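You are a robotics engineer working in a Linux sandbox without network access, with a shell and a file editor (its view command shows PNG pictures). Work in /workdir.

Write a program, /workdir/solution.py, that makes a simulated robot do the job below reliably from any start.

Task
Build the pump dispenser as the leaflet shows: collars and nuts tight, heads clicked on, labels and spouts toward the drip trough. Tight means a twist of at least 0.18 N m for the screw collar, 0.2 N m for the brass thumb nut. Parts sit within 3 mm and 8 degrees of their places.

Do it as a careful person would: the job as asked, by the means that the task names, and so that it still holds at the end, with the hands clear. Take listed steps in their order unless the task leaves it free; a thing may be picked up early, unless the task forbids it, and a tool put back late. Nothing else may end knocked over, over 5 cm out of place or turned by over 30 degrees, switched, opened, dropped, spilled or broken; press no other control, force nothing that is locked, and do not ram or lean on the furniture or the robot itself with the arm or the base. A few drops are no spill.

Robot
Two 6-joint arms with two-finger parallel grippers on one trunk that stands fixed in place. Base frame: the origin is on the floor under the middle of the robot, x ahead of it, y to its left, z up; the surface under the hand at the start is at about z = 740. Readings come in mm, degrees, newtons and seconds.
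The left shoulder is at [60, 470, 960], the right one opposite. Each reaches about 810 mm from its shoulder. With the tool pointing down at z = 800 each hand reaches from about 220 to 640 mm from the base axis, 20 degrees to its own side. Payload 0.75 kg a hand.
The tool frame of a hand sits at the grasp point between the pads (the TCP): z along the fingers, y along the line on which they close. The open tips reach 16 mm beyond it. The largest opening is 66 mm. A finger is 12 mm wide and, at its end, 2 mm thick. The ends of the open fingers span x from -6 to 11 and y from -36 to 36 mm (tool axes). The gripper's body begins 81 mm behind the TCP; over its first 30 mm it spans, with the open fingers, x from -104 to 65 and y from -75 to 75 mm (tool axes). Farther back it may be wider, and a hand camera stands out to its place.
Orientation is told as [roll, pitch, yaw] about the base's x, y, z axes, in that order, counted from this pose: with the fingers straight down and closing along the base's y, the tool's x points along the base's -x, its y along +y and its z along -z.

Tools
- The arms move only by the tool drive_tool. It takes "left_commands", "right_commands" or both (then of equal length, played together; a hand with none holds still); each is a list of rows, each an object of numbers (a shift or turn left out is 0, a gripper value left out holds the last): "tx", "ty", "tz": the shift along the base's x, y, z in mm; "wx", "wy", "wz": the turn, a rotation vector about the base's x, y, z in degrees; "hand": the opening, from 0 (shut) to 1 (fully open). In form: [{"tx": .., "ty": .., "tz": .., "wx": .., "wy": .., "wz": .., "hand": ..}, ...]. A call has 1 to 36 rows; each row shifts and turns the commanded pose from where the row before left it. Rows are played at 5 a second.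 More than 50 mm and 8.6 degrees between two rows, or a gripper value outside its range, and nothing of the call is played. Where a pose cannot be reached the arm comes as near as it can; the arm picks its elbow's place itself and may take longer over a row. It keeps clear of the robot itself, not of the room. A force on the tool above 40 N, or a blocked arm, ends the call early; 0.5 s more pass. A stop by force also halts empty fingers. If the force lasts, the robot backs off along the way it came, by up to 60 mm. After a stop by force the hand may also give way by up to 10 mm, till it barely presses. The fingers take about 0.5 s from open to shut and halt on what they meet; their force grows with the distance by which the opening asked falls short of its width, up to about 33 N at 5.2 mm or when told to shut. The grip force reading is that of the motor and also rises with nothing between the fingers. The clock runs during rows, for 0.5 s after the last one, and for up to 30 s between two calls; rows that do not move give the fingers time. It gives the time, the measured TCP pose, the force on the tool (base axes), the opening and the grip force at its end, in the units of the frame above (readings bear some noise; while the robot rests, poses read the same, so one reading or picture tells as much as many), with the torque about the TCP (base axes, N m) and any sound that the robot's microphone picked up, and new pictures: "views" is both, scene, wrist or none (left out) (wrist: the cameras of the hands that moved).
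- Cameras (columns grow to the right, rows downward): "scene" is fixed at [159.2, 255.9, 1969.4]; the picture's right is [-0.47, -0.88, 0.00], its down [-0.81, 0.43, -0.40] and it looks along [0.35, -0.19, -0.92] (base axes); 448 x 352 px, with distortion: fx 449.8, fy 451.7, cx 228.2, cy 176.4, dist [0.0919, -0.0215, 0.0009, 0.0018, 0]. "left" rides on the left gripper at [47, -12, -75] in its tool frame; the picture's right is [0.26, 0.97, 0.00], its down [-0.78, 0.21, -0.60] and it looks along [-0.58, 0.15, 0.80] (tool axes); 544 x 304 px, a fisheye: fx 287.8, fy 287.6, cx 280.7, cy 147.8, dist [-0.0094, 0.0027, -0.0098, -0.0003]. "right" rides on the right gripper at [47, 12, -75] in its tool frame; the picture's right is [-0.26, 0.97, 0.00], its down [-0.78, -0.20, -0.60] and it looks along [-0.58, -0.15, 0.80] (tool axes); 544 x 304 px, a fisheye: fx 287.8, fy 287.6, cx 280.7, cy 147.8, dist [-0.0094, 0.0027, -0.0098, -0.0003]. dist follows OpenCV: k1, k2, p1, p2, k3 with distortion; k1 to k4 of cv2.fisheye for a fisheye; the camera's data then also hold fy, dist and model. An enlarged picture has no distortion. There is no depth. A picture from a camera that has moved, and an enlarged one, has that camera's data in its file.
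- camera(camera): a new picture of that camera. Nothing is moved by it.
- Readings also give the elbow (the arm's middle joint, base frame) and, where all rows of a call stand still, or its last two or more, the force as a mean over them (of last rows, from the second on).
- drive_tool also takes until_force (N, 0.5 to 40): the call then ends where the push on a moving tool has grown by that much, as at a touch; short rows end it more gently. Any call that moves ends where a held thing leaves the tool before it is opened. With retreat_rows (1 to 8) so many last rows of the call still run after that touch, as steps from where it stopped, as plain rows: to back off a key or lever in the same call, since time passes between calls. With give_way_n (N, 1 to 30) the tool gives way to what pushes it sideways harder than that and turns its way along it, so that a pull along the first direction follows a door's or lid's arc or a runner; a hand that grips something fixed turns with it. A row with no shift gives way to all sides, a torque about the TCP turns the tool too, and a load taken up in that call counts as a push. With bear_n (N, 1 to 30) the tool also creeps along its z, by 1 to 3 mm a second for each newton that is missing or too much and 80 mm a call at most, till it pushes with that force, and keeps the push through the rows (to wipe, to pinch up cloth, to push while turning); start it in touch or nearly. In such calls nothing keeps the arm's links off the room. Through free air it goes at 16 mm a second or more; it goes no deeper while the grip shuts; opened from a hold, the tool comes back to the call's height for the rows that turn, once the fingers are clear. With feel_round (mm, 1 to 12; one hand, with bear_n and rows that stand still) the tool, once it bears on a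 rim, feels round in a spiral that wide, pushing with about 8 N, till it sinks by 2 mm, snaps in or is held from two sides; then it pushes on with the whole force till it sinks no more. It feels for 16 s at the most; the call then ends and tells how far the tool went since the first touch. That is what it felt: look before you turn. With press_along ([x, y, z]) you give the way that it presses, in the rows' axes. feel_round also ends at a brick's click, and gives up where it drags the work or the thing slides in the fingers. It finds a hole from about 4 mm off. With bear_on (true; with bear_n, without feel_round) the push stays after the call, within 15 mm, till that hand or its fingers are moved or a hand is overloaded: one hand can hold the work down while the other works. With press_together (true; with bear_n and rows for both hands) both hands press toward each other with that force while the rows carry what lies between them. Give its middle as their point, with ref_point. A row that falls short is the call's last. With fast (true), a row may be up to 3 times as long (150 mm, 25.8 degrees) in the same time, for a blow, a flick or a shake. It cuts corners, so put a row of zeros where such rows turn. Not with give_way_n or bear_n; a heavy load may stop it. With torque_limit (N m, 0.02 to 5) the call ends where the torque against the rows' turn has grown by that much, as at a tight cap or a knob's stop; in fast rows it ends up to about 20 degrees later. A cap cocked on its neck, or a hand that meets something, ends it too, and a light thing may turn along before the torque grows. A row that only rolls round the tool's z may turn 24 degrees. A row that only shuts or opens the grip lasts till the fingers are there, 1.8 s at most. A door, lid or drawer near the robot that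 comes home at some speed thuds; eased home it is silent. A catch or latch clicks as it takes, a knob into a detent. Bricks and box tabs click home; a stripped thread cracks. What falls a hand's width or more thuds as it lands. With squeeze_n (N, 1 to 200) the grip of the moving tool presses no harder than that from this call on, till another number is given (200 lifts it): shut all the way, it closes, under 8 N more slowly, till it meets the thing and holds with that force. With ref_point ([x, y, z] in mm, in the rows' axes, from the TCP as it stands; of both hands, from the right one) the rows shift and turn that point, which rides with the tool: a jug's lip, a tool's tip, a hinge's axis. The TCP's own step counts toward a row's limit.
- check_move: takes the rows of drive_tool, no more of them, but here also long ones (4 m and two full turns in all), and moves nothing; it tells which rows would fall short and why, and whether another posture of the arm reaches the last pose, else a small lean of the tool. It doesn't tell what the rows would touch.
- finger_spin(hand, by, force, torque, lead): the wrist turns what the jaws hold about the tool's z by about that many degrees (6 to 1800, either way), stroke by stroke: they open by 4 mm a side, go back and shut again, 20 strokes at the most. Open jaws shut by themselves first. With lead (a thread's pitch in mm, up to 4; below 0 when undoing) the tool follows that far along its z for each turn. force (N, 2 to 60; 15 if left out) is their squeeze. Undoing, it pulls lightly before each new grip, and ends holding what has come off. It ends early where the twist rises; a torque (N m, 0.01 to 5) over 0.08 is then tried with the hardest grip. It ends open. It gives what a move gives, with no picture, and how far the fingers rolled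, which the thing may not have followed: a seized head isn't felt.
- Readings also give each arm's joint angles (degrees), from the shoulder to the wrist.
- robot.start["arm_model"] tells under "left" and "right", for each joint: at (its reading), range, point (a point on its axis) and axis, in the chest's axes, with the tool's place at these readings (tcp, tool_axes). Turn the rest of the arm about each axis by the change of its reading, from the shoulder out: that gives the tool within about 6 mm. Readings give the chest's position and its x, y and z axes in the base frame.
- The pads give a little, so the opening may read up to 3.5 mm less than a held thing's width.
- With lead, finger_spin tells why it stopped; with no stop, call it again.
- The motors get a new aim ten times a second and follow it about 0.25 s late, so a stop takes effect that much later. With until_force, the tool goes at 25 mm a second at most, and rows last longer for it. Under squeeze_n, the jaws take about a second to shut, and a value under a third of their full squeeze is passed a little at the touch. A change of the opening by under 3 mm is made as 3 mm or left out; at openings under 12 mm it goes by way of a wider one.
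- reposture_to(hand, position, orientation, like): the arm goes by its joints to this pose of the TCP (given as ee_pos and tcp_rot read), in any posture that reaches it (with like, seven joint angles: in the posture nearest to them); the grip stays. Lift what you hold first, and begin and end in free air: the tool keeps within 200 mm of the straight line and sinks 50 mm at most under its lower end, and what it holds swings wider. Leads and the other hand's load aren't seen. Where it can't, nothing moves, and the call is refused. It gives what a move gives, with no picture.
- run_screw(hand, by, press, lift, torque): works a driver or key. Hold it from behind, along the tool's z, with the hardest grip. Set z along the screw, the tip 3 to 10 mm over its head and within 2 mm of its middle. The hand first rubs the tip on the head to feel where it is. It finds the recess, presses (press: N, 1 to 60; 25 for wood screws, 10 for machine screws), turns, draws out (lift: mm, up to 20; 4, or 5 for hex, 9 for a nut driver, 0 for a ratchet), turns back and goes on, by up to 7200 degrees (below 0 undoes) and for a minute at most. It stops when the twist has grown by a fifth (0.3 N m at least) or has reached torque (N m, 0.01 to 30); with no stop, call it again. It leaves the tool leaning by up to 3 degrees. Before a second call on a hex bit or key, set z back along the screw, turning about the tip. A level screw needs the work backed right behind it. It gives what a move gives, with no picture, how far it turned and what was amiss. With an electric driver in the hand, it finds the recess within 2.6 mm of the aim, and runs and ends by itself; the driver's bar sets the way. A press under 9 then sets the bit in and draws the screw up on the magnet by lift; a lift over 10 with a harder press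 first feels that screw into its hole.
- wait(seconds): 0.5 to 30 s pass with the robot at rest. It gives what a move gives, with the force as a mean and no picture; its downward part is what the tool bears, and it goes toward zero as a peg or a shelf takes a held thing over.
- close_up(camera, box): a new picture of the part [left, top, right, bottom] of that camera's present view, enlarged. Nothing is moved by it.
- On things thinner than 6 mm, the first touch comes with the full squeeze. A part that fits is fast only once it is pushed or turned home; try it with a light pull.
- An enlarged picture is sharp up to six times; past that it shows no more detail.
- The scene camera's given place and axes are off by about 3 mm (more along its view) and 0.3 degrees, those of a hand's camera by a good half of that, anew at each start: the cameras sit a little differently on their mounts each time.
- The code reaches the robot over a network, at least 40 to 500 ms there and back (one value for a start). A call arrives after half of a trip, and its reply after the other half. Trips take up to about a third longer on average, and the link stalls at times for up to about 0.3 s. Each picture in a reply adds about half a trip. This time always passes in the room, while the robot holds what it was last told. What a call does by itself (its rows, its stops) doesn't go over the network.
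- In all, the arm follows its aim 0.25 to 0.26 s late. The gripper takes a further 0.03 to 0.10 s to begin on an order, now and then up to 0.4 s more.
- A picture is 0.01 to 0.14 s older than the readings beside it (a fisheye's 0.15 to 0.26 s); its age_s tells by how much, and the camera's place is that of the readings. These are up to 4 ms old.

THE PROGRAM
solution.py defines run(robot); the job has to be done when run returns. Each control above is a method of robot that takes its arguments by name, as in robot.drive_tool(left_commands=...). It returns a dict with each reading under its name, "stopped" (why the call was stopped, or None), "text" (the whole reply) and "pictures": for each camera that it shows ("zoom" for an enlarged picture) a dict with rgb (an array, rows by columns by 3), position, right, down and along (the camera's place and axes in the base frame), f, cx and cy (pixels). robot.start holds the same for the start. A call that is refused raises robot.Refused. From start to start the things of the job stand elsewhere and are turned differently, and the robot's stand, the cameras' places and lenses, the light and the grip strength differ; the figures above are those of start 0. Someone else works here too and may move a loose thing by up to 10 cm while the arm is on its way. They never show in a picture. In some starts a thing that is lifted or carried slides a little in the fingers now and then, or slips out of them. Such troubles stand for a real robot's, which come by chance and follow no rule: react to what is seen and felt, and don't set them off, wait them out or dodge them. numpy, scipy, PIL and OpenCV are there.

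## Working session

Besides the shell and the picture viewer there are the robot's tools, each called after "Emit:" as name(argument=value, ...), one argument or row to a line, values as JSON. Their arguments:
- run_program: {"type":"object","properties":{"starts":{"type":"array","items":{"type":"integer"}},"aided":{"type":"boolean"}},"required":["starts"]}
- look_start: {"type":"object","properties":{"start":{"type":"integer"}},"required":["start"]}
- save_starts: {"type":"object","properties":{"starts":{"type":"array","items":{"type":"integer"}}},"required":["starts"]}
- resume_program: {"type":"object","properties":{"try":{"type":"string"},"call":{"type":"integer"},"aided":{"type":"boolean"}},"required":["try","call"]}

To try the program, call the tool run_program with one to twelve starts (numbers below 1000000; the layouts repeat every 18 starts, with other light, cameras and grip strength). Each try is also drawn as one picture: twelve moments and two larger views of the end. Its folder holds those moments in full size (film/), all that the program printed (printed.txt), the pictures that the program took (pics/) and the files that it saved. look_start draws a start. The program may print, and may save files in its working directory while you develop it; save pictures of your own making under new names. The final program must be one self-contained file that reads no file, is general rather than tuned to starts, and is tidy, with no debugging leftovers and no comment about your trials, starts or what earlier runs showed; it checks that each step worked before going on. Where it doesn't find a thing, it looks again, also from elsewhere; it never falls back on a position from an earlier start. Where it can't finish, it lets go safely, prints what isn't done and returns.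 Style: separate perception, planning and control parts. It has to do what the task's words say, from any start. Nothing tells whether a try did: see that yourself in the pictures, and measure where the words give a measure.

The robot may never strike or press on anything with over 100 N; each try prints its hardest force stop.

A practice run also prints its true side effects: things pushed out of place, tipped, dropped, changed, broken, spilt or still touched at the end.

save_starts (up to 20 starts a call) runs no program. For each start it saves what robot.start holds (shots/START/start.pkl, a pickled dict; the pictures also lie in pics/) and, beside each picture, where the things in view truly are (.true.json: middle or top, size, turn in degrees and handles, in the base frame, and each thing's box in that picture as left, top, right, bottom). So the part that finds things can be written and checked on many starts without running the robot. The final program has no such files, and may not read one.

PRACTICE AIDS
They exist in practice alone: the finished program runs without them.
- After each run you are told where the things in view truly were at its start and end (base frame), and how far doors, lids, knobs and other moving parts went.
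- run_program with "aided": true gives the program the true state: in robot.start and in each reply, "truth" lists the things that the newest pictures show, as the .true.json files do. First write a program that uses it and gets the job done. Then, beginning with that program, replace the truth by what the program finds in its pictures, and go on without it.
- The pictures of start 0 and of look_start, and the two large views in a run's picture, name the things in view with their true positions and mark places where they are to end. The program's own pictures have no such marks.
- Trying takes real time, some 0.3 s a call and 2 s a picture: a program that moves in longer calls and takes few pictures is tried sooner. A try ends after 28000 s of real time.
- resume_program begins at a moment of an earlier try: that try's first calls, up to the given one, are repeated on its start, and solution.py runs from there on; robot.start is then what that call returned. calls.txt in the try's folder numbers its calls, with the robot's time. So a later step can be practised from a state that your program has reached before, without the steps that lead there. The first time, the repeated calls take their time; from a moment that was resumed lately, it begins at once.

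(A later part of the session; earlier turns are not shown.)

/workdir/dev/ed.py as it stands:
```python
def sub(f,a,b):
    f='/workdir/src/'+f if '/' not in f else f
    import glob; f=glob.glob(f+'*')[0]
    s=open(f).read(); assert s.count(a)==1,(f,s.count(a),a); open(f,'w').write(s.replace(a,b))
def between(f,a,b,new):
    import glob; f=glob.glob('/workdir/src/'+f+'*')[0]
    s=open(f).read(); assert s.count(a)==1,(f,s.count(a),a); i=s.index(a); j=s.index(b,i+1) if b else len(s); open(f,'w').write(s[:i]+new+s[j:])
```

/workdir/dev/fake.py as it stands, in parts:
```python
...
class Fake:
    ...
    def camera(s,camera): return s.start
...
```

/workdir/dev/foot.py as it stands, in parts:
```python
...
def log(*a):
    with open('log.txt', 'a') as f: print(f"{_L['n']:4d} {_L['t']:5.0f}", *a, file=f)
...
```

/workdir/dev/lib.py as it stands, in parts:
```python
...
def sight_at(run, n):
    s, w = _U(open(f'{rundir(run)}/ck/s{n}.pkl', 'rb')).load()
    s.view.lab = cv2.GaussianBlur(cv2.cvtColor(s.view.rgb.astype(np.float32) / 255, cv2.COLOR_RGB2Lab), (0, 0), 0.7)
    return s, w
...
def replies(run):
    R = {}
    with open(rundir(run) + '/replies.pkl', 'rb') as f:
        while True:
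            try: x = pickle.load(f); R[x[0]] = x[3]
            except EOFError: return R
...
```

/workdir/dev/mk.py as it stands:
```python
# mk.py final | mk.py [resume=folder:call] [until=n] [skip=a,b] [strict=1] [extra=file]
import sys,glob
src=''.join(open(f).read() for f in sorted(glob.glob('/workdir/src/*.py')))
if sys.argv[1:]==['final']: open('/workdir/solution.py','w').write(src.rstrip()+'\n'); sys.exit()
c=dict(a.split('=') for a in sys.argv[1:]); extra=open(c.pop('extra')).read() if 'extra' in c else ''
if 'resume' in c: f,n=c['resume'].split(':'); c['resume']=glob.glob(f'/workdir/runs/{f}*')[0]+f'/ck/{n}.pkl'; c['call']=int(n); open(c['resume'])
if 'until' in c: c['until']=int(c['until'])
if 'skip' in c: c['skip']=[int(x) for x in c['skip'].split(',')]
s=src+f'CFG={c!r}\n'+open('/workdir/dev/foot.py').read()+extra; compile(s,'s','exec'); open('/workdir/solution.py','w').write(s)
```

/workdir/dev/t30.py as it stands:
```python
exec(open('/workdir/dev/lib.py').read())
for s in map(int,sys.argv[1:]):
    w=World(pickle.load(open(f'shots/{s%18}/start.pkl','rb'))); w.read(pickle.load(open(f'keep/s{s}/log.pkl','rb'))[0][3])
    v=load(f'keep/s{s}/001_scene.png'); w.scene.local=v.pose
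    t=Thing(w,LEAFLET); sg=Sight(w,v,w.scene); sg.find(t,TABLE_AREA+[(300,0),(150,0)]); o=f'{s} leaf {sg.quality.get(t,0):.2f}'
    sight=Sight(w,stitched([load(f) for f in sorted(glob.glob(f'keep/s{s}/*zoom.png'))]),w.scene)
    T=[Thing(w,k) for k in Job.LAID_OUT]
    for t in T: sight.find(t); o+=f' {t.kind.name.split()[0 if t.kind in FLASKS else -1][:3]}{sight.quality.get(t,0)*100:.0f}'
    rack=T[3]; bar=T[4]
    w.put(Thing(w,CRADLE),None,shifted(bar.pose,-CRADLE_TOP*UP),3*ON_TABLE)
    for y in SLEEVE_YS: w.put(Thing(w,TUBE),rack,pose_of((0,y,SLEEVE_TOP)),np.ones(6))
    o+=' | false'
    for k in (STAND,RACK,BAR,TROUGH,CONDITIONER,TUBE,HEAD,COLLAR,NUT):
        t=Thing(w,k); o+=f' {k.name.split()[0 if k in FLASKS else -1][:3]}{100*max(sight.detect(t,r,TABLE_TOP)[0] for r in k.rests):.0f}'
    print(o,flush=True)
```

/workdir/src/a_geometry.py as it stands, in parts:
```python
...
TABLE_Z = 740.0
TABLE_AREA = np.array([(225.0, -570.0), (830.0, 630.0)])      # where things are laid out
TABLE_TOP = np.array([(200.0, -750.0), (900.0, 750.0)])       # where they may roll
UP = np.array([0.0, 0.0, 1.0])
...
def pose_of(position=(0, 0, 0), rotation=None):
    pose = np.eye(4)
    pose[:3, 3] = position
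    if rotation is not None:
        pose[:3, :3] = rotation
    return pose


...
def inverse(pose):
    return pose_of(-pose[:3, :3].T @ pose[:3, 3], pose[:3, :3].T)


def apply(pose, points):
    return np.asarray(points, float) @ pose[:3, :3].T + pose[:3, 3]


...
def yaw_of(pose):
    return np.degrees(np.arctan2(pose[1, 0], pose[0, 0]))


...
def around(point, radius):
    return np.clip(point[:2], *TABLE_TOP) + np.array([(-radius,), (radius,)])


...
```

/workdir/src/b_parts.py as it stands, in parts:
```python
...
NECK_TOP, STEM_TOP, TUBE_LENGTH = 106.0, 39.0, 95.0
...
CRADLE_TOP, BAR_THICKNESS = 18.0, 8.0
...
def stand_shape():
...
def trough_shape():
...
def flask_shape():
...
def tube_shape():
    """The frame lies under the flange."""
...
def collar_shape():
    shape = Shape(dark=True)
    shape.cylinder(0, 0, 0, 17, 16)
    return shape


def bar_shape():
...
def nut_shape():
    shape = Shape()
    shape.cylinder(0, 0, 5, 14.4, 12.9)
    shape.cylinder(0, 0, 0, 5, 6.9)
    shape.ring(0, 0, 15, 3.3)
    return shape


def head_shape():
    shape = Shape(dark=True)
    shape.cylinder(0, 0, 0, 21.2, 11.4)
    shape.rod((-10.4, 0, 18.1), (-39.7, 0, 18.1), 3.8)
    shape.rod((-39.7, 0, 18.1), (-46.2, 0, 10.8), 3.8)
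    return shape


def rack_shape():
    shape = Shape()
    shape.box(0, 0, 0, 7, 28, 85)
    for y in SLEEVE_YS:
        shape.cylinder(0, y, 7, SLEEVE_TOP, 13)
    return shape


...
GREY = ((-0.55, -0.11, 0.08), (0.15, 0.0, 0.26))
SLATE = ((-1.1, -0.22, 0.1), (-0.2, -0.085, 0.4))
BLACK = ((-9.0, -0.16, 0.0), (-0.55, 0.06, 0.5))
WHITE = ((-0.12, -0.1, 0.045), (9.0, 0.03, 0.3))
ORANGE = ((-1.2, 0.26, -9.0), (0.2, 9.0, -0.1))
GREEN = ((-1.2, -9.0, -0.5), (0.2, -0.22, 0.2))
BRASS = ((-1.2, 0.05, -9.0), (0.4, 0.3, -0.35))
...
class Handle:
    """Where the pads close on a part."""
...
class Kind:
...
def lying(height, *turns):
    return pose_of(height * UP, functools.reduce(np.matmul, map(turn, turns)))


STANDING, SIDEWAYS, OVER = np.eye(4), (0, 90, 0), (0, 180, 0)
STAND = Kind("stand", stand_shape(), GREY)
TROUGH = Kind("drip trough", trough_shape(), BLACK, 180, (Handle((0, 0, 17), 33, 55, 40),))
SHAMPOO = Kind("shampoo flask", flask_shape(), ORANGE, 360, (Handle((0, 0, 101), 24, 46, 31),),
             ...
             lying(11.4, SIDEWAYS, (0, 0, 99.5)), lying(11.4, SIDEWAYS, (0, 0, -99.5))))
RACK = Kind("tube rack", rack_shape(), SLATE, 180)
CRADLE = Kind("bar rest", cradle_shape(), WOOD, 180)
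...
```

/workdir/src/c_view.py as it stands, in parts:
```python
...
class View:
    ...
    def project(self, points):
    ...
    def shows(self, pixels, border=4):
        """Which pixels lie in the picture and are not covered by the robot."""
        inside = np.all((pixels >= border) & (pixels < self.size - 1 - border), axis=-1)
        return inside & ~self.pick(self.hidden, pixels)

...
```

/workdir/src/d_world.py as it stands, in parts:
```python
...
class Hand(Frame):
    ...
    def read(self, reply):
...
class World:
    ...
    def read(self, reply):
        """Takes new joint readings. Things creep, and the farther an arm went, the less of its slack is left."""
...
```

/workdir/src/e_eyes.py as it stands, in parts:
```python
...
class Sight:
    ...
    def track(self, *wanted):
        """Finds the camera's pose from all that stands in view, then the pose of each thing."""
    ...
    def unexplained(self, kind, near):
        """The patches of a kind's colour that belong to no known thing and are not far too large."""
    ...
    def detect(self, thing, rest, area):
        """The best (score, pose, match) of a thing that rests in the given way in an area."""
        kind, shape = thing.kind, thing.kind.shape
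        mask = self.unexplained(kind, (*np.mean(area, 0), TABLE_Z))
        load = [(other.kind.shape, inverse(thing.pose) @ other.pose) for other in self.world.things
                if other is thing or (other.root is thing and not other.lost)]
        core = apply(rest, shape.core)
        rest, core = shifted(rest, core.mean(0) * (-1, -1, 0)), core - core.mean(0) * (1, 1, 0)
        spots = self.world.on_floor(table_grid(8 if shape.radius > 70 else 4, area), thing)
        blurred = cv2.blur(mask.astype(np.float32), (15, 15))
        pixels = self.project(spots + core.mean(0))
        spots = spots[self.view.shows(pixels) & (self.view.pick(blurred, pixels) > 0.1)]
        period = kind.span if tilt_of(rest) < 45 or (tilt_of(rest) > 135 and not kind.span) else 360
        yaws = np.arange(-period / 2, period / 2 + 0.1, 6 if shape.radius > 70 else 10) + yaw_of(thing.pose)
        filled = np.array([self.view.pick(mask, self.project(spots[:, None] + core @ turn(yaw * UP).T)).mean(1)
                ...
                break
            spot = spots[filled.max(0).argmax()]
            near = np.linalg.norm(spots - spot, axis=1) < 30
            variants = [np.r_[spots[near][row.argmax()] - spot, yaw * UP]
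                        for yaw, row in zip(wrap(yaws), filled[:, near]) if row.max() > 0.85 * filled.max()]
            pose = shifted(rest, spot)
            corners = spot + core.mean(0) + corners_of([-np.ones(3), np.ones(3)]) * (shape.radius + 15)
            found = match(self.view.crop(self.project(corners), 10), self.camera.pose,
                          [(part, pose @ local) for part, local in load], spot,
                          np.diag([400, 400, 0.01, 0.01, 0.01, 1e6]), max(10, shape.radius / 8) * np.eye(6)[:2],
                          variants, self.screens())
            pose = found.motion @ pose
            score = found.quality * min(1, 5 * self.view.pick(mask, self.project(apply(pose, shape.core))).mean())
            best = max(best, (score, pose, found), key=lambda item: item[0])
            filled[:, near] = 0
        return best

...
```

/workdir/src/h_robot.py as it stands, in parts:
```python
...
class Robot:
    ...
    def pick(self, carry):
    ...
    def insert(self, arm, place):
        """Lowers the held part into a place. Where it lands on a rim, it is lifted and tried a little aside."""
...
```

```bash
cd /workdir && python - <<'E'
import sys; sys.path.insert(0,'dev')
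from ed import *
between('b','TROUGH = Kind(','RACK = Kind(','''TROUGH = Kind("drip trough", trough_shape(), BLACK, 180, (Handle((0, 0, 17), 33, 55, 40),), score=0.65)
SHAMPOO = Kind("shampoo flask", flask_shape(), ORANGE, 360, (Handle((0, 0, 101), 24, 46, 31),),
               (STANDING, lying(22, (0, -90, 0))), score=0.57)
CONDITIONER = replace(SHAMPOO, name="conditioner flask", colour=WHITE)
BODY_WASH = replace(SHAMPOO, name="body wash flask", colour=GREEN)
TUBE = Kind("dip tube", tube_shape(), WHITE, 0, (Handle((0, 0, 11), 13, 44, 22),), (lying(12, (0, 84.6, 0)),),
            lift=TUBE_LENGTH + 8)
COLLAR = Kind("screw collar", collar_shape(), BLACK, 0, (Handle((0, 0, 11), 32, 54, 39),),
              (STANDING, lying(16, SIDEWAYS), lying(17, OVER)), thread=3, tight=0.18, flat=(9.5, 13.8), score=0.68)
BAR = Kind("locking bar", bar_shape(), GREY, 180,
           (Handle((0, 0, 5), 32, 54, 41), *(Handle((x, 0, 4), 10, 22, 19) for x in (-11.5, 11.5))),
           (pose_of(CRADLE_TOP * UP), STANDING), score=0.62)
NUT = Kind("thumb nut", nut_shape(), BRASS, 0, (Handle((0, 0, 10), 25.5, 47, 37),),
           (STANDING, lying(12.9, SIDEWAYS), lying(15, OVER)), thread=1, tight=0.2, flat=(5.5, 10.5))
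HEAD = Kind("pump head", head_shape(), BLACK, 360, (Handle((0, 0, 11), 23, 45, 32), Handle((0, 0, 5), 23, 36, 30)),
            (STANDING, lying(11.4, SIDEWAYS), lying(22.5, OVER),
             lying(11.4, SIDEWAYS, (0, 0, 99.5)), lying(11.4, SIDEWAYS, (0, 0, -99.5))), score=0.68)
''')
sub('e','''        mask = self.unexplained(kind, (*np.mean(area, 0), TABLE_Z))
        load = [(other.kind.shape, inverse(thing.pose) @ other.pose) for other in self.world.things
                if other is thing or (other.root is thing and not other.lost)]
''','''        load = [other for other in self.world.things if other is thing or (other.root is thing and not other.lost)]
        mask = np.any([self.unexplained(part, (*np.mean(area, 0), TABLE_Z)) for part in {one.kind for one in load}], 0)
''')
sub('e','''                          [(part, pose @ local) for part, local in load], spot,''','''                          [(part.kind.shape, pose @ inverse(thing.pose) @ part.pose) for part in load], spot,''')
sub('e','''            score = found.quality * min(1, 5 * self.view.pick(mask, self.project(apply(pose, shape.core))).mean())
''','''            pixels = self.project(apply(pose, shape.core))
            score = found.quality * min(1, 5 * self.view.pick(mask, pixels).mean(), 1.5 * self.view.shows(pixels).mean())
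''')
E
export OMP_NUM_THREADS=1; (python dev/t30.py 18 19 20 21 22 23 24 25 26 > /tmp/a.txt & python dev/t30.py 27 28 29 30 31 32 33 34 35 > /tmp/b.txt; wait); cat /tmp/a.txt /tmp/b.txt | sed 's/leaf.*tro\(..\) hea.*|/tro\1 |/'; ls runs/022_start69/pics | wc -l; grep 'find\|RECOVER\|SETBACK' runs/022_start69/log.txt | tail -22 | cut -c1-120
```

```text
18 tro89 | false sta0 rac0 bar0 tro18 con0 tub0 hea34 col32 nut0
19 tro94 | false sta0 rac0 bar0 tro35 con0 tub0 hea34 col36 nut0
20 tro82 | false sta25 rac14 bar29 tro45 con14 tub29 hea30 col36 nut0
21 tro90 | false sta0 rac0 bar0 tro66 con0 tub0 hea36 col29 nut0
22 tro85 | false sta0 rac0 bar0 tro63 con0 tub0 hea45 col49 nut0
23 tro82 | false sta12 rac0 bar37 tro55 con52 tub29 hea35 col36 nut0
24 tro91 | false sta0 rac0 bar0 tro0 con15 tub50 hea2 col0 nut0
25 tro95 | false sta0 rac0 bar0 tro51 con0 tub0 hea40 col41 nut0
26 tro93 | false sta0 rac0 bar0 tro42 con0 tub0 hea29 col31 nut0
27 tro81 | false sta20 rac0 bar35 tro35 con0 tub0 hea30 col19 nut0
28 tro88 | false sta0 rac0 bar0 tro0 con0 tub0 hea0 col0 nut0
29 tro91 | false sta0 rac0 bar0 tro67 con0 tub0 hea36 col28 nut0
30 tro79 | false sta11 rac0 bar32 tro64 con0 tub0 hea54 col36 nut0
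31 tro83 | false sta26 rac9 bar36 tro49 con21 tub31 hea34 col30 nut0
32 tro77 | false sta0 rac0 bar25 tro59 con0 tub0 hea34 col31 nut0
33 tro70 | false sta0 rac0 bar0 tro25 con0 tub0 hea44 col41 nut0
34 tro83 | false sta0 rac0 bar0 tro49 con0 tub0 hea26 col27 nut0
35 tro90 | false sta0 rac0 bar56 tro20 con43 tub0 hea51 col35 nut0
494
 617  1073   find stand False [391. 139. 741.] -11 0
 620  1089   find stand False [391. 139. 741.] -11 0
 622  1095   find stand 0.51 [384. 154. 740.] -10 0
 624  1102   find bar False [396. 179. 758.] 154 0
 641  1109   find bar False [396. 179. 758.] 154 0
 643  1120   find bar False [396. 179. 758.] 154 0
 645  1124   find bar False [396. 179. 758.] 154 0
 647  1129   find bar False [396. 179. 758.] 154 0
 649  1133   find bar False [396. 179. 758.] 154 0
 651  1139   find bar False [396. 179. 758.] 154 0
 653  1144   find bar False [396. 179. 758.] 154 0
 655  1148   find bar False [396. 179. 758.] 154 0
 658  1155   find bar False [396. 179. 758.] 154 0
 660  1160   find bar False [396. 179. 758.] 154 0
 662  1164   find bar False [396. 179. 758.] 154 0
 664  1168   find bar False [396. 179. 758.] 154 0
 667  1175   find bar False [396. 179. 758.] 154 0
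 669  1179   find bar False [396. 179. 758.] 154 0
 671  1183   find bar 0.53 [858. -51. 740.] 94 0
 671  1183 SETBACK no locking bar can be taken to its place
 671  1183 SETBACK no locking bar can be taken to its place
 671  1183 SETBACK no locking bar can be taken to its place
```

```bash
cd /workdir && python - <<'E'
import sys; sys.path.insert(0,'dev')
from ed import *
sub('b','score=0.65)','score=0.68)')
sub('a','[(200.0, -750.0), (900.0, 750.0)]','[(200.0, -650.0), (900.0, 700.0)]')
E
grep 'find stand' runs/022_start69/log.txt | cut -c1-100; cat > dev/t32.py <<'E'
exec(open('/workdir/dev/lib.py').read())
import re
for l in open('runs/022_start69/log.txt'):
    if 'find stand' in l:
        n=int(l.split()[0]); s,w=sight_at('022_start69',n); st=[t for t in s.world.things if t.kind is STAND][0]; s.track(); t0=time.time()
        sc,p,f=s.detect(st,STANDING,around(st.position,150)); print(n,round(sc,2),None if p is None else (p[:3,3],yaw_of(p),f.quality),len([t for t in s.world.things if t.root is st and not t.lost]),round(time.time()-t0,1))
E
python dev/t32.py
```

```text
 596  1039   find stand False [391. 139. 741.] -11 0
 613  1050   find stand False [391. 139. 741.] -11 0
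 615  1067   find stand False [391. 139. 741.] -11 0
 617  1073   find stand False [391. 139. 741.] -11 0
 620  1089   find stand False [391. 139. 741.] -11 0
 622  1095   find stand 0.51 [384. 154. 740.] -10 0
596 0.46 (array([386.27, 152.58, 739.98]), np.float64(-10.916581459026128), np.float64(0.46438992345352925)) 10 5.8
613 0.45 (array([386.34, 152.57, 739.98]), np.float64(-10.890313186143864), np.float64(0.45214317472181176)) 10 7.3
615 0.17 (array([429.42, 141.72, 739.99]), np.float64(161.84977422743546), np.float64(0.172935415119928)) 10 4.9
617 0.51 (array([385.56, 152.77, 739.96]), np.float64(-10.323353196066135), np.float64(0.5143729310543294)) 10 4.6
620 0.25 (array([355.71,  97.28, 740.  ]), np.float64(-167.98802699530503), np.float64(0.2516381490846003)) 10 3.5
622 0.51 (array([384.31, 153.98, 739.96]), np.float64(-10.438976362895323), np.float64(0.507083920007539)) 10 1.9
```

```bash
cd /workdir && python - <<'E'
import sys; sys.path.insert(0,'dev')
from ed import *
sub('b','stand_shape(), GREY)','stand_shape(), GREY, score=0.42)')
sub('b','rack_shape(), SLATE, 180)','rack_shape(), SLATE, 180, score=0.45)')
E
python dev/fake.py 8 | tail -2 | cut -c1-600; python dev/mk.py
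```

```text
== 8  o  o  L:sham(0.2 t0)  >  L:cond(0.3 t0)  >  R:trou(0.3 t0)  >  DRAG left c6.5 y-1 t40 [-60.   0.]  DRAG left c4.1 y-3 t24 [-118.  162.]  L:trou(5.5 t0)   ! ['stand 1.3']  o ! ['stand -2.4']  L:sham(0.4 t0)    o  o  L:cond(0.3 t0)    o  o  L:body(0.3 t0)    o  L:tube(3.5 t20)    L:tube(3.5 t20)    L:tube(3.6 t20)    R:coll(0.3 t0)  >  R:coll(0.6 t0)  >  R:coll(0.6 t0)  >  L:coll(1.4 t0)    L:coll(1.7 t0) ! ['stand 2.4']    L:coll(1.8 t0)    R:bar(1.9 t18) ! ['stand 1.9']  >  L:bar(1.9 t0)    R:nut(0.4 t0)  >  R:nut(0.6 t0)  >  L:nut(1.2 t0)    L:nut(1.6 t0)    R:head(0.5 t0)  >  R:head(0.
   sim 863s calls 393 cpu 39s
```

Emit:
run_program(
  starts=[87,62],
)

```text
start 87: the program ran to its end; ended at 341 s after 215 calls; force stops 0; side effects: none; picture: runs/023_start87/film.png
truly, at the start (base frame, mm): dispenser stand middle [580.0, 83.0, 812.0], turned -90.0 degrees; drip trough middle [462.0, 54.0, 749.0], turned -106.0 degrees; shampoo flask middle [381.0, 250.0, 793.0], turned -71.0 degrees; dip tube middle [558.0, 380.0, 821.0], turned -98.0 degrees; conditioner flask middle [431.0, 319.0, 793.0], turned -101.0 degrees; dip tube middle [550.0, 320.0, 821.0], turned -98.0 degrees; body wash flask middle [400.0, 429.0, 793.0], turned -85.0 degrees; dip tube middle [541.0, 261.0, 821.0], turned -98.0 degrees; locking bar middle [714.0, -240.0, 762.0], turned -67.0 degrees; screw collar middle [330.0, -43.0, 748.0], turned -84.0 degrees; pump head middle [526.0, -157.0, 751.0], turned -81.0 degrees; screw collar middle [362.0, -136.0, 748.0], turned -110.0 degrees; pump head middle [435.0, -146.0, 751.0], turned -63.0 degrees; screw collar middle [434.0, -264.0, 748.0], turned -119.0 degrees; pump head middle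 [572.0, -216.0, 751.0], turned -77.0 degrees; brass thumb nut middle [580.0, -323.0, 747.0], turned -115.0 degrees
truly, at the end (base frame, mm): dispenser stand middle [371.0, 162.0, 812.0], turned -98.0 degrees; drip trough middle [297.0, 170.0, 754.0], turned -98.0 degrees; shampoo flask middle [529.0, 499.0, 793.0], turned -69.0 degrees; dip tube middle [558.0, 380.0, 821.0], turned -98.0 degrees; conditioner flask middle [369.0, 558.0, 793.0], turned -102.0 degrees; dip tube middle [550.0, 320.0, 821.0], turned -98.0 degrees; body wash flask middle [400.0, 429.0, 793.0], turned -85.0 degrees; dip tube middle [541.0, 261.0, 821.0], turned -98.0 degrees; locking bar middle [714.0, -240.0, 762.0], turned -67.0 degrees; screw collar middle [265.0, -31.0, 748.0], turned -118.0 degrees; pump head middle [526.0, -157.0, 751.0], turned -81.0 degrees; screw collar middle [362.0, -136.0, 748.0], turned -110.0 degrees; pump head middle [435.0, -146.0, 751.0], turned -63.0 degrees; screw collar middle [434.0, -264.0, 748.0], turned -119.0 degrees; pump head middle [572.0, -216.0, 751.0], turned -77.0 degrees; brass thumb nut middle [580.0, -323.0, 747.0], turned -115.0 degrees
Trying again, as the drip trough does not sit right.
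Trying again, as the fingers missed the drip trough.
Trying again, as the fingers missed the drip trough.
Trying again, as the fingers missed the drip trough.
Trying again, as the left arm stopped: out of reach.
Trying again, as the drip trough is not where it was.
FAILED Setback('the drip trough is not where it was')
Not done: drip trough, shampoo flask, conditioner flask, body wash flask, dip tube, dip tube, dip tube, screw collar, screw collar, screw collar, locking bar, thumb nut, thumb nut, pump head, pump head, pump head.

start 62: the program ran to its end; ended at 206 s after 118 calls; force stops 0; side effects: none; picture: runs/023_start62/film.png
truly, at the start (base frame, mm): dispenser stand middle [602.0, 42.0, 812.0], turned -90.0 degrees; drip trough middle [418.0, -40.0, 749.0], turned -82.0 degrees; shampoo flask middle [448.0, 170.0, 793.0], turned -61.0 degrees; dip tube middle [646.0, 364.0, 821.0], turned -100.0 degrees; conditioner flask middle [442.0, 251.0, 793.0], turned -109.0 degrees; dip tube middle [635.0, 305.0, 821.0], turned -100.0 degrees; body wash flask middle [447.0, 384.0, 793.0], turned -57.0 degrees; dip tube middle [624.0, 246.0, 821.0], turned -100.0 degrees; locking bar middle [648.0, -243.0, 762.0], turned -72.0 degrees; screw collar middle [474.0, -190.0, 748.0], turned -77.0 degrees; pump head middle [542.0, -132.0, 751.0], turned -119.0 degrees; screw collar middle [360.0, -205.0, 748.0], turned -123.0 degrees; pump head middle [501.0, -259.0, 751.0], turned -116.0 degrees; screw collar middle [496.0, -372.0, 748.0], turned -67.0 degrees; pump head middle [523.0, -321.0, 751.0], turned -92.0 degrees; brass thumb nut middle [339.0, -318.0, 747.0], turned -119.0 degrees
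truly, at the end (base frame, mm): dispenser stand middle [394.0, 211.0, 812.0], turned -47.0 degrees; drip trough middle [214.0, 56.0, 749.0], turned -81.0 degrees; shampoo flask middle [553.0, 460.0, 793.0], turned -61.0 degrees; dip tube middle [646.0, 364.0, 821.0], turned -100.0 degrees; conditioner flask middle [353.0, 481.0, 793.0], turned -109.0 degrees; dip tube middle [635.0, 305.0, 821.0], turned -100.0 degrees; body wash flask middle [447.0, 384.0, 793.0], turned -57.0 degrees; dip tube middle [624.0, 246.0, 821.0], turned -100.0 degrees; locking bar middle [648.0, -243.0, 762.0], turned -72.0 degrees; screw collar middle [474.0, -190.0, 748.0], turned -77.0 degrees; pump head middle [542.0, -132.0, 751.0], turned -119.0 degrees; screw collar middle [360.0, -205.0, 748.0], turned -123.0 degrees; pump head middle [501.0, -259.0, 751.0], turned -116.0 degrees; screw collar middle [496.0, -372.0, 748.0], turned -67.0 degrees; pump head middle [523.0, -321.0, 751.0], turned -92.0 degrees; brass thumb nut middle [339.0, -318.0, 747.0], turned -119.0 degrees
Trying again, as the drip trough is not where it was.
Trying again, as no drip trough can be taken to its place.
Trying again, as no drip trough can be taken to its place.
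Trying again, as no drip trough can be taken to its place.
Trying again, as no drip trough can be taken to its place.
Trying again, as no drip trough can be taken to its place.
FAILED Setback('no drip trough can be taken to its place')
Not done: drip trough, shampoo flask, conditioner flask, body wash flask, dip tube, dip tube, dip tube, screw collar, screw collar, screw collar, locking bar, thumb nut, thumb nut, pump head, pump head, pump head.
```

```bash
cd /workdir; grep 'PICK\|INSERT\|FINISH\|DONE\|  >\|SETBACK\|find\|DRAG\|RECOVER\|SETDOWN\|  stand' runs/023_start62/log.txt | cut -c1-150; echo; grep 'PICK\|INSERT\|FINISH\|DONE\|  >\|SETBACK\|find\|DRAG\|RECOVER\|SETDOWN\|   stand' runs/023_start87/log.txt | cut -c1-150
```

```text
  18    29   look 2.8s  stand 0.69 d8.5/1.0 | rac68 tro68 bar87 lea95 tub72 tub70
  18    29 PICK left shamp [444. 166. 740.] cost 0.2 tilt 0
  33    58 SETDOWN [554.4 457. ] 
  33    58 PICK left condi [442. 249. 740.] cost 0.3 tilt 0
  48    83 SETDOWN [354.7 479.8] 
  48    83 PICK right troug [416. -43. 740.] cost 0.4 tilt 0
  67   112 SETDOWN [277.  -18.7] 
  67   112 DRAG left [600.8  36.9 740.1] -1 [-120.    0.    0.] tilt 40 y 66
  72   125   look 0.5s  stand 0.72 d3.0/0.6 | rac69 lea95 tub56 tub79
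  77   137   look 1.1s  stand 0.22 d1.8/0.4 | rac69 bar88 lea77 hea69
  77   137   stand [473.3  29.2 740.1] -1 147
  77   137 RECOVER ck ['stand']
  80   144   find stand 0.68 [515.  28. 740.] 35 0
  80   144 DRAG left [514.7  28.5 740. ] 35 [-129.3  178.     0. ] tilt 16 y -3
  83   152   look 0.4s  stand 0.76 d0.6/1.1 | col79 col76
  88   166   look 0.5s  stand 0.66 d4.6/6.9 | rac73 tro64 tub59
  88   166   stand [398.3 191.6 739.9] 42 -4
  88   166 DRAG left [398.3 191.6 739.9] 42 [-4.2 19.6  0. ] tilt 1 y -3
  90   171   look 0.4s  stand 0.67 d1.7/0.3 | rac69 tro89
  95   180   look 0.4s  stand 0.68 d5.8/0.5 | rac71
  95   180   stand [394.6 208.9 739.9] 42 -17
  95   180 PICK left troug [277. -17. 740.] cost 5.5 tilt 0
  98   187 SETBACK the drip trough is not where it was
  98   187 RECOVER ck ['troug']
 101   194   find troug False [277. -17. 740.] 8 0
 117   198   find troug 0.82 [213.  56. 740.] 9 0
 117   198 SETBACK no drip trough can be taken to its place
 117   198 SETBACK no drip trough can be taken to its place
 117   198 SETBACK no drip trough can be taken to its place
 117   198 SETBACK no drip trough can be taken to its place
 117   198 SETBACK no drip trough can be taken to its place
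 117   198 SETBACK no drip trough can be taken to its place

  18    29 PICK left shamp [380. 250. 740.] cost 0.3 tilt 0
  33    56 SETDOWN [524.8 500. ] 
  33    56 PICK left condi [428. 320. 740.] cost 0.3 tilt 0
  48    80 SETDOWN [365.9 559.4] 
  48    80 PICK left troug [459.  54. 740.] cost 0.7 tilt 0
  63   107 SETDOWN [275.4 251.6] 
  63   107 PICK right colla [328. -43. 740.] cost 0.5 tilt 0
  80   135 SETDOWN [265.2 -29.7] 
  80   135 DRAG left [579.5  85.9 740. ] 0 [-180.    0.    0.] tilt 24 y -1
  90   161   stand [395.2  90.7 740.2] -15 36
  90   161 DRAG left [395.2  90.7 740.2] -15 [-12.5  58.7   0. ] tilt 0 y -4
  97   176   stand [384.9 134.9 740.1] -11 0
  97   176 DRAG left [384.9 134.9 740.1] -11 [ 0. 30.  0.] tilt 8 y -4
 104   189   stand [383.2 159.7 740.1] -8 -18
 104   189 PICK left troug [276. 253. 740.] cost 5.9 tilt 0
 115   203 INSERT troug ck
 124   215 FINISH troug ck [-0.1  0.1  2.4]
 130   224 SETBACK the drip trough does not sit right
 130   224 PICK left troug [349. 164. 750.] cost 6.4 tilt 25
 142   242 SETBACK the fingers missed the drip trough
 142   242 PICK left troug [350. 163. 750.] cost 8.1 tilt 25
 155   261 SETBACK the fingers missed the drip trough
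 155   261 PICK left troug [351. 167. 751.] cost 8.7 tilt 24
 172   287 SETBACK the fingers missed the drip trough
 172   287 PICK left troug [351. 163. 750.] cost 12.0 tilt 0
 182   300   > drive_tool {'squeeze_n': 200} left hand out of reach, approached as far as the arm can: row 1 (row 1: the arm can't take that pose from
 182   300 SETBACK the left arm stopped: out of reach
 182   300 PICK left troug [351. 167. 750.] cost 12.5 tilt 0
 186   307 SETBACK the drip trough is not where it was
 186   307 RECOVER ck ['stand', 'troug']
 189   313   find stand 0.66 [368. 163. 740.] -7 0
 190   313   find troug False [336. 169. 749.] -8 10
 206   318   find troug False [336. 169. 749.] -8 10
 208   325   find troug False [336. 169. 749.] -8 10
 210   329 PICK left troug [334. 170. 743.] cost 9.6 tilt 25
 213   335 SETBACK the drip trough is not where it was
```

View /workdir/runs/023_start62/film.png

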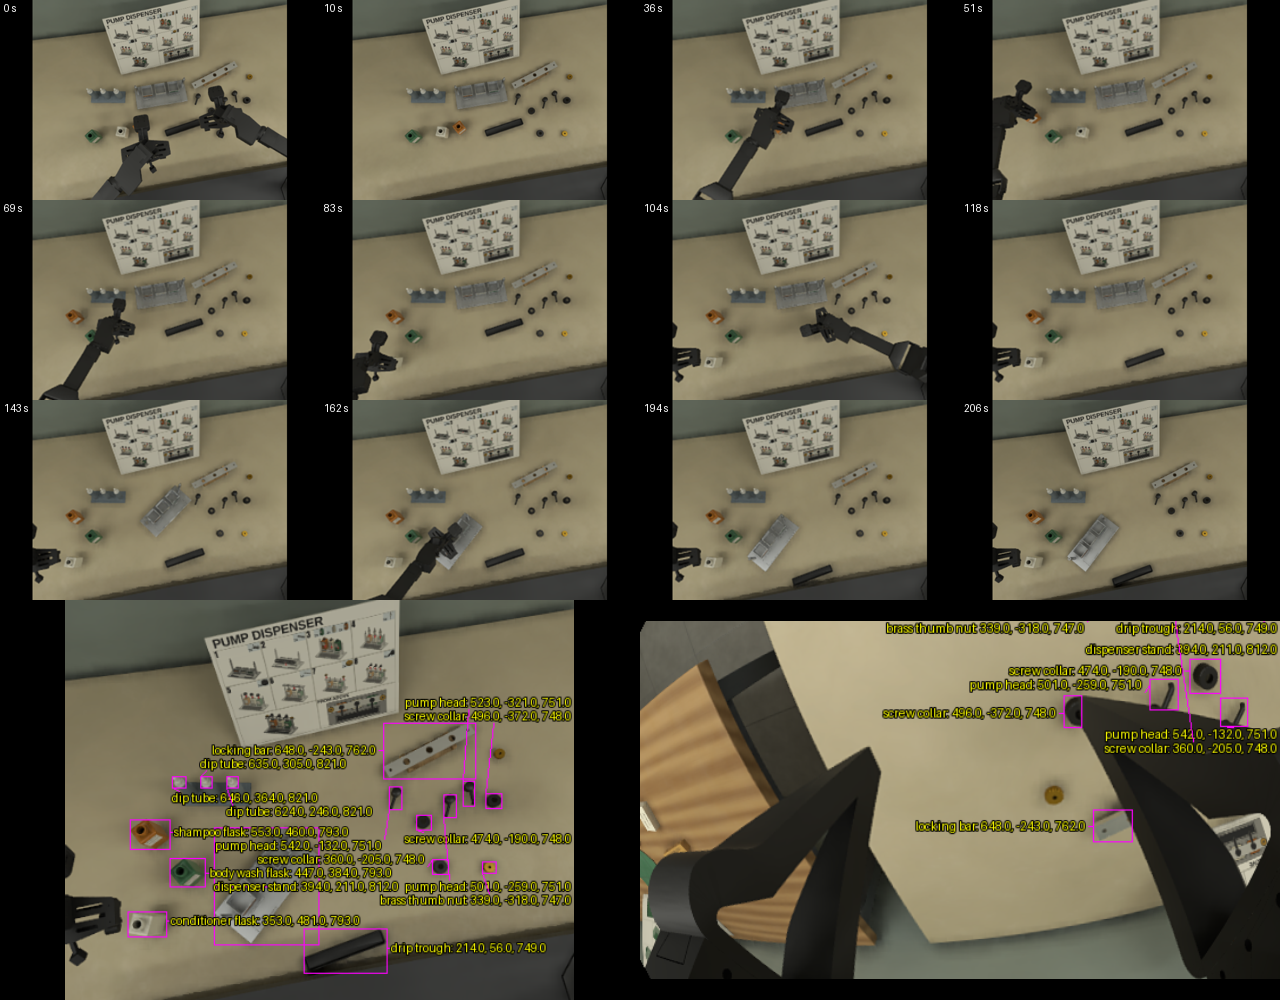

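```bash
cd /workdir && cat dev/lg dev/ov; dev/lg 023_start87 104 145 170; dev/ov 023_start87 3 520 117 120 122 127 129 132
```

```text
#!/bin/bash
# brief log of a run folder (prefix); second arg: first call number for the full log
d=$(ls -d /workdir/runs/$1* | tail -1)
if [ -z "$2" ]; then grep -v ' look\|move [lr] [0-9]* err\|opening\|STEP' $d/log.txt | cut -c1-260; else awk -v a=$2 -v b=${3:-9999} '$1>=a && $1<=b' $d/log.txt | cut -c1-${4:-130}; fi
#!/usr/bin/env python
# ov run cols W n.. : montage of overlays (nearest at or before call n); fN = film moment; pN = N-th last raw picture
import sys,glob,os,subprocess
d=sorted(glob.glob(f'/workdir/runs/{sys.argv[1]}*'))[-1]; o=sorted(glob.glob(d+'/ov/*.jpg'),key=lambda f:int(os.path.basename(f)[:-4])); fs=[]
for a in sys.argv[4:]:
    if a[0]=='f': fs.append(sorted(glob.glob(d+'/film/*'))[int(a[1:])])
    elif a[0]=='p': fs.append(sorted(glob.glob(d+'/pics/*.png'))[-int(a[1:])])
    else: fs.append([f for f in o if int(os.path.basename(f)[:-4])<=int(a)][-1])
W=int(sys.argv[3]); os.path.exists('/workdir/view/a.png') and os.remove('/workdir/view/a.png'); subprocess.run(['python','/workdir/dev/m2.py','/workdir/view/a.png',sys.argv[2],str(W),str(W*304//544),*fs])
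 104   189   look 0.3s  stand 0.72 d3.8/2.9 | 
 104   189   stand [383.2 159.7 740.1] -8 -18
 104   189 STEP 2 ck
 104   189   miss [-75.5  89.4  -9.9   0.1   0.3   7.1] 
 104   189 PICK left troug [276. 253. 740.] cost 5.9 tilt 0
 105   192   move l 185 err [ 0.1 -0.4  2.1 -0.6 -0.3 -0. ]  
 106   194   move l 133 err [-1.4  0.7 -2.3  0.5  0.3 -0.4]  
 107   194   look 0.4s  troug 0.95 d0.6/0.2 | sta70
 108   197   move l 18 err [-1.5  1.2 -1.   0.3  0.  -0.2]  
 109   197   look 0.0s  troug 0.95 d0.5/0.0 | sta66
 110   199   move l 10 err [-1.3  0.5 -1.4  0.6  0.4 -0.1]  
 111   199   look 0.0s  troug 0.95 d0.1/0.0 | sta69
 112   200   move l 4 err [ 0.9 -0.8  1.3  0.1 -0.   0.2]  
 113   200   look 0.0s  troug 0.95 d0.2/0.1 | sta67
 114   201   opening 0 31.8 30.4
 115   203   move l 26 err [ 0.8 -1.3  0.8 -0.4 -0.3  0.1]  
 115   203 INSERT troug ck
 116   207   move l 119 err [-0.7 -0.2 -1.2  0.1  0.2 -0.2]  
 117   207   look 0.4s  troug 0.82 d0.4/0.3 stand 0.75 d1.7/0.3 | col92
 118   209   move l 33 touch err [ 0.1  0.3 -0.1 -0.1 -0.1  0.1] [0.4, -1.4, 2.7] tw -0.12
 119   209   look 0.1s  troug 0.92 d0.3/0.1 stand 0.72 d1.0/0.4 | 
 120   211   move l 1 err [-0.5  0.6 -1.3 -0.3 -0.1  0.4]  
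 121   211   look 0.0s  troug 0.93 d0.0/0.0 stand 0.76 d0.2/0.1 | 
 122   213   move l 1 err [ 0.1  1.2 -0.5  0.2  0.  -0.1]  
 123   213   look 0.0s  troug 0.93 d0.0/0.0 stand 0.75 d0.2/0.0 | 
 123   213   miss [ 0.1  1.3  8.4  0.2  0.  -0.1] 
 124   215   move l 6 touch err [-0.2  0.3  4.3  0.1  0.1 -0.1] [-2.6, 3.8, 9.9] tw -0.05
 124   215   miss [-0.3  0.3  2.4  0.1  0.1 -0.1] 
 124   215 FINISH troug ck [-0.1  0.1  2.4]
 125   217   opening 40 39.9 0.0
 126   218   move l 18 err [-0.8  1.  -0.1  0.3  0.4  0.1]  
 127   218   look 0.4s  troug 0.74 d0.8/2.0 stand 0.68 d0.7/0.4 | 
 127   218   miss [ 0.4 -0.2  3.   1.   1.4  0.4] 
 128   222   move l 180 err [ 0.5 -0.5  3.8 -0.3  0.   0.1]  
 129   224   move l 6 err [-0.1 -0.1 -1.8  0.4  0.   0.1]  
 130   224   look 0.8s  troug 0.76 d3.6/5.1 stand 0.70 d3.5/0.8 | rac80 bod88 con78 lea97 tub73 tub65 col90
 130   224   miss [-2.2  0.   0.3  1.2  6.9  0.2] 
 130   224 SETBACK the drip trough does not sit right
 130   224   miss [-2.2  0.   0.3  1.2  6.9  0.2] 
 130   224   miss [-2.2  0.   0.3  1.2  6.9  0.2] 
 130   224 PICK left troug [349. 164. 750.] cost 6.4 tilt 25
 131   228   move l 93 err [-0.6  0.5 -1.5 -0.   0.2  0.1]  
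 132   230   move l 124 err [ 0.5 -0.8  0.6  0.  -0.2 -0.3]  
 133   230   look 0.5s  troug 0.63 d0.8/1.0 | sta61 col83 col86 hea75 hea91
 134   233   move l 21 err [-1.2  0.2 -0.3 -0.   0.  -0.1]  
 135   233   look 0.1s  troug 0.64 d0.5/0.3 | sta58 col82 hea75 hea85
 136   235   move l 16 err [-0.1  1.6 -0.3  0.2 -0.1 -0.6]  
 137   235   look 0.0s  troug 0.62 d0.4/0.3 | sta58
 138   237   move l 1 err [-0.7  1.5 -0.2  0.  -0.1  0.2]  
 139   237   look 0.0s  troug 0.63 d0.3/0.1 | sta59
 140   238   opening 0 36.0 31.2
 141   240   opening 55 54.9 0.1
 142   242   move l 36 err [ 0.2 -1.   0.5 -0.1 -0.1 -0.3]  
 142   242 SETBACK the fingers missed the drip trough
 142   242   miss [-2.1 -1.4 -0.   0.3  8.6 -0.5] 
 142   242   miss [-2.1 -1.4 -0.   0.3  8.6 -0.5] 
 142   242 PICK left troug [350. 163. 750.] cost 8.1 tilt 25
 143   247   move l 11 err [ 2.3  1.5  1.1 -0.1  0.1  0.3]  
 144   247   look 0.3s  troug 0.74 d6.9/0.9 | sta61 bod91
 145   249   move l 23 err [-1.4 -2.4  0.9 -0.   0.  -0.3]  
```

View /workdir/view/a.png

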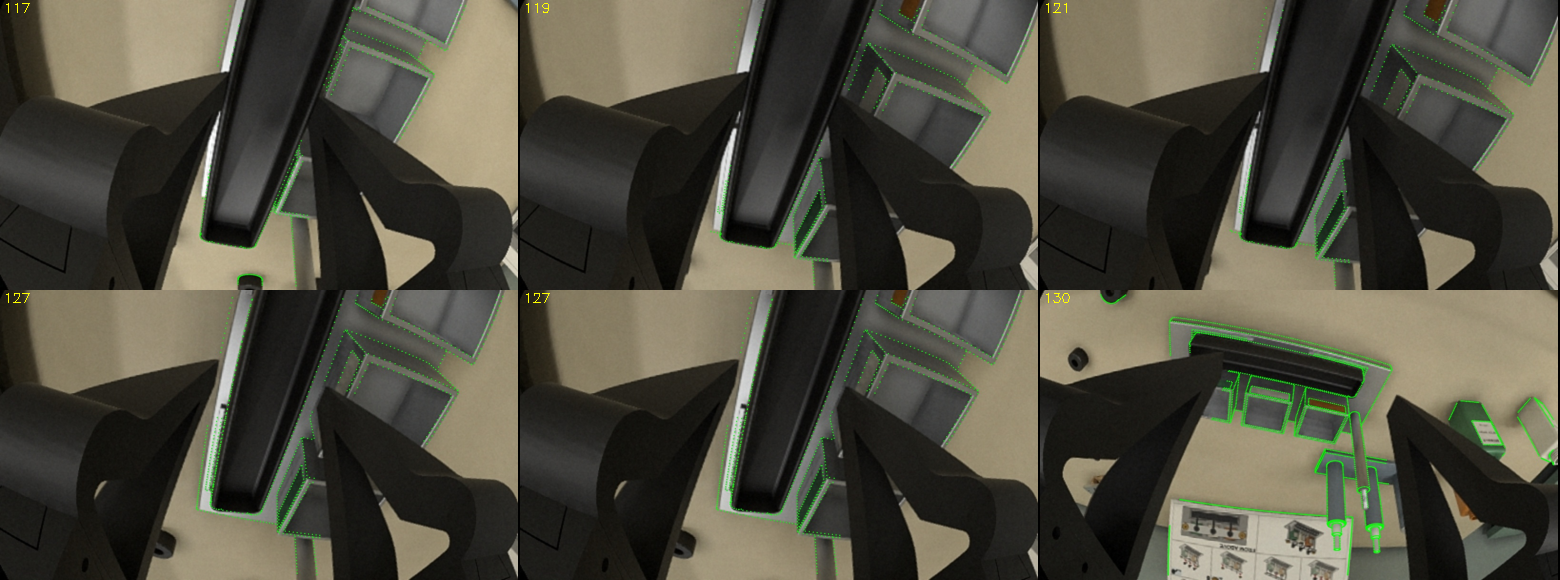

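View /workdir/runs/023_start87/film.png

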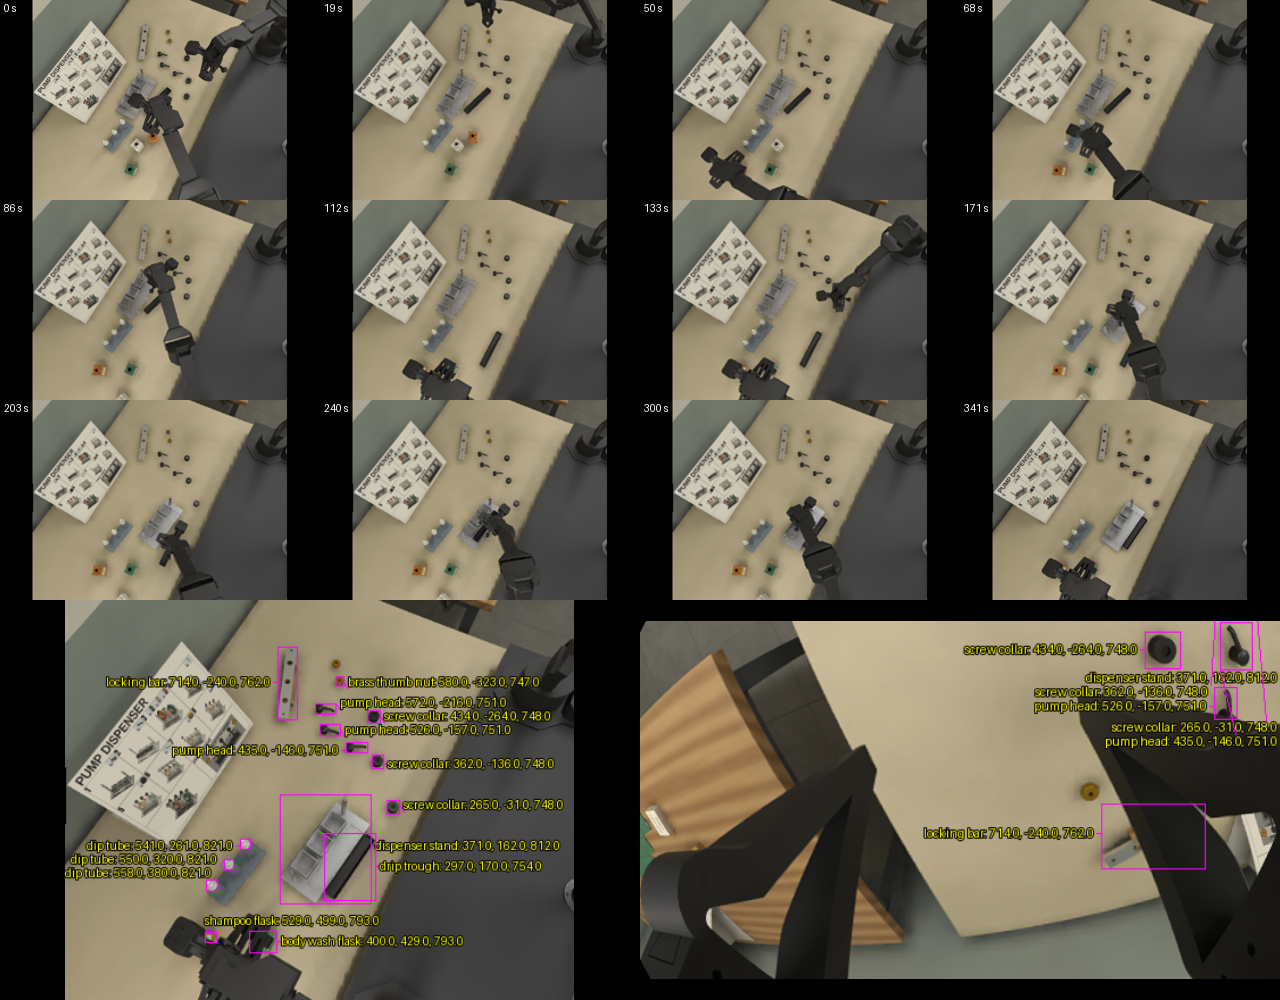

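```bash
cd /workdir && grep -A1 'DONE troug' runs/*/log.txt keep/r02*/*log* | cut -c1-170; python - <<'E'
import json
d=json.load(open('shots/0/pics/000_scene.true.json')); print(d.keys())
for t in d['things'][:3]: print(t)
for k in d:
    if k!='things': print(k,str(d[k])[:1500])
E
```

```text
runs/011_start2/log.txt:  85   130 DONE troug [ 0.   1.8  0.7 -0.6 -0.3 -0.3]
runs/011_start2/log.txt-  85   130   truth [([-33.5, -0.2], [750.0, 768.0], 0)]
--
runs/011_start4/log.txt: 139   278 DONE troug [ -0.5  -0.6   2.5   0.6   1.4 179.6]
runs/011_start4/log.txt- 139   278   truth [([-33.4, -0.0], [750.0, 768.0], 179)]
--
runs/022_start46/log.txt:  96   174 DONE troug [ 0.4 -1.   1.5 -1.8  1.  -0.4]
runs/022_start46/log.txt-  96   174 STEP 3 ck
--
runs/022_start69/log.txt: 123   216 DONE troug [ 0.  -0.5  1.3 -2.1  0.2 -0.1]
runs/022_start69/log.txt- 123   216 STEP 3 ck
--
keep/r022/log46.txt:  96   174 DONE troug [ 0.4 -1.   1.5 -1.8  1.  -0.4]
keep/r022/log46.txt-  96   174 STEP 3 ck
--
keep/r022/log69.txt: 123   216 DONE troug [ 0.  -0.5  1.3 -2.1  0.2 -0.1]
keep/r022/log69.txt- 123   216 STEP 3 ck
dict_keys(['time_s', 'things'])
{'name': 'dispenser stand', 'centre': [573.0, 53.0, 812.0], 'size': [256.0, 114.0, 144.0], 'yaw': -85.0, 'tilt': 0, 'foot_top_z': [740.0, 884.0], 'box': [174, 155, 269, 241]}
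{'name': 'drip trough', 'centre': [405.0, 40.0, 749.0], 'size': [190.0, 33.0, 18.0], 'yaw': -104.0, 'tilt': 0, 'foot_top_z': [740.0, 758.0], 'box': [220, 235, 289, 264]}
{'name': 'shampoo flask', 'centre': [511.0, 243.0, 793.0], 'size': [44.0, 44.0, 106.0], 'yaw': -111.0, 'tilt': 0, 'foot_top_z': [740.0, 846.0], 'box': [159, 234, 180, 259]}
time_s 0.0
```

View /workdir/start0/pics/000_scene.png

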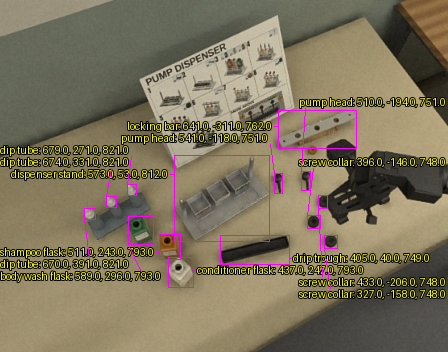

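```bash
cd /workdir && ls runs/022_start46 runs/016*; grep -rl 'truly, at the end' runs 2>/dev/null | head; python - <<'E'
import pickle,glob
for d in sorted(glob.glob('runs/0[12]*')):
    try: f=open(d+'/replies.pkl','rb')
    except: continue
    last=None
    while True:
        try: x=pickle.load(f)
        except EOFError: break
        T={t['name']:t for t in x[3].get('truth') or []}
        if 'drip trough' in T and 'dispenser stand' in T: last=T
    if last: print(d,last['drip trough']['centre'],last['drip trough']['foot_top_z'],last['drip trough']['tilt'],last['dispenser stand']['centre'])
E
```

```text
runs/016_start2:
calls.txt
ck
film
film.png
log.txt
ov
pics
printed.txt
replies.pkl
solution.py

runs/022_start46:
calls.txt
ck
film
film.png
log.txt
ov
pics
printed.txt
replies.pkl
solution.py
runs/011_start2 [389.0, 205.0, 759.0] [750.0, 768.0] 0 [422.0, 211.0, 812.0]
runs/011_start4 [404.0, 189.0, 759.0] [750.0, 768.0] 0 [430.0, 168.0, 812.0]
runs/012_start2 [389.0, 205.0, 759.0] [750.0, 768.0] 0 [422.0, 211.0, 812.0]
runs/013_start2 [390.0, 206.0, 759.0] [750.0, 768.0] 0 [424.0, 212.0, 812.0]
runs/014_start2 [389.0, 205.0, 759.0] [750.0, 768.0] 0 [422.0, 211.0, 812.0]
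runs/015_start2 [389.0, 205.0, 759.0] [750.0, 768.0] 0 [422.0, 211.0, 812.0]
runs/016_start2 [387.0, 205.0, 759.0] [750.0, 768.0] 0 [420.0, 210.0, 812.0]
runs/017_start44 [317.0, -3.0, 749.0] [740.0, 758.0] 0 [408.0, 191.0, 812.0]
runs/017_start51 [278.0, 249.0, 749.0] [740.0, 758.0] 0 [380.0, 129.0, 812.0]
runs/018_start10 [413.0, 89.0, 749.0] [740.0, 758.0] 0 [596.0, 97.0, 812.0]
runs/018_start51 [462.0, 54.0, 749.0] [740.0, 758.0] 0 [580.0, 83.0, 812.0]
runs/021_start36 [405.0, 40.0, 749.0] [740.0, 758.0] 0 [573.0, 53.0, 812.0]
runs/021_start51 [462.0, 54.0, 749.0] [740.0, 758.0] 0 [580.0, 83.0, 812.0]
```

```bash
cd /workdir && cat > solution.py <<'E'
def run(robot):
    r = robot.camera(camera="left")
    for t in r["truth"]:
        if t["name"] in ("drip trough", "dispenser stand"): print(t)
E
sed -n 95,98p runs/022_start46/calls.txt | cut -c1-100
```

```text
95 173.6 s drive_tool
96 173.9 s camera
97 178.4 s drive_tool
98 180.1 s drive_tool
```

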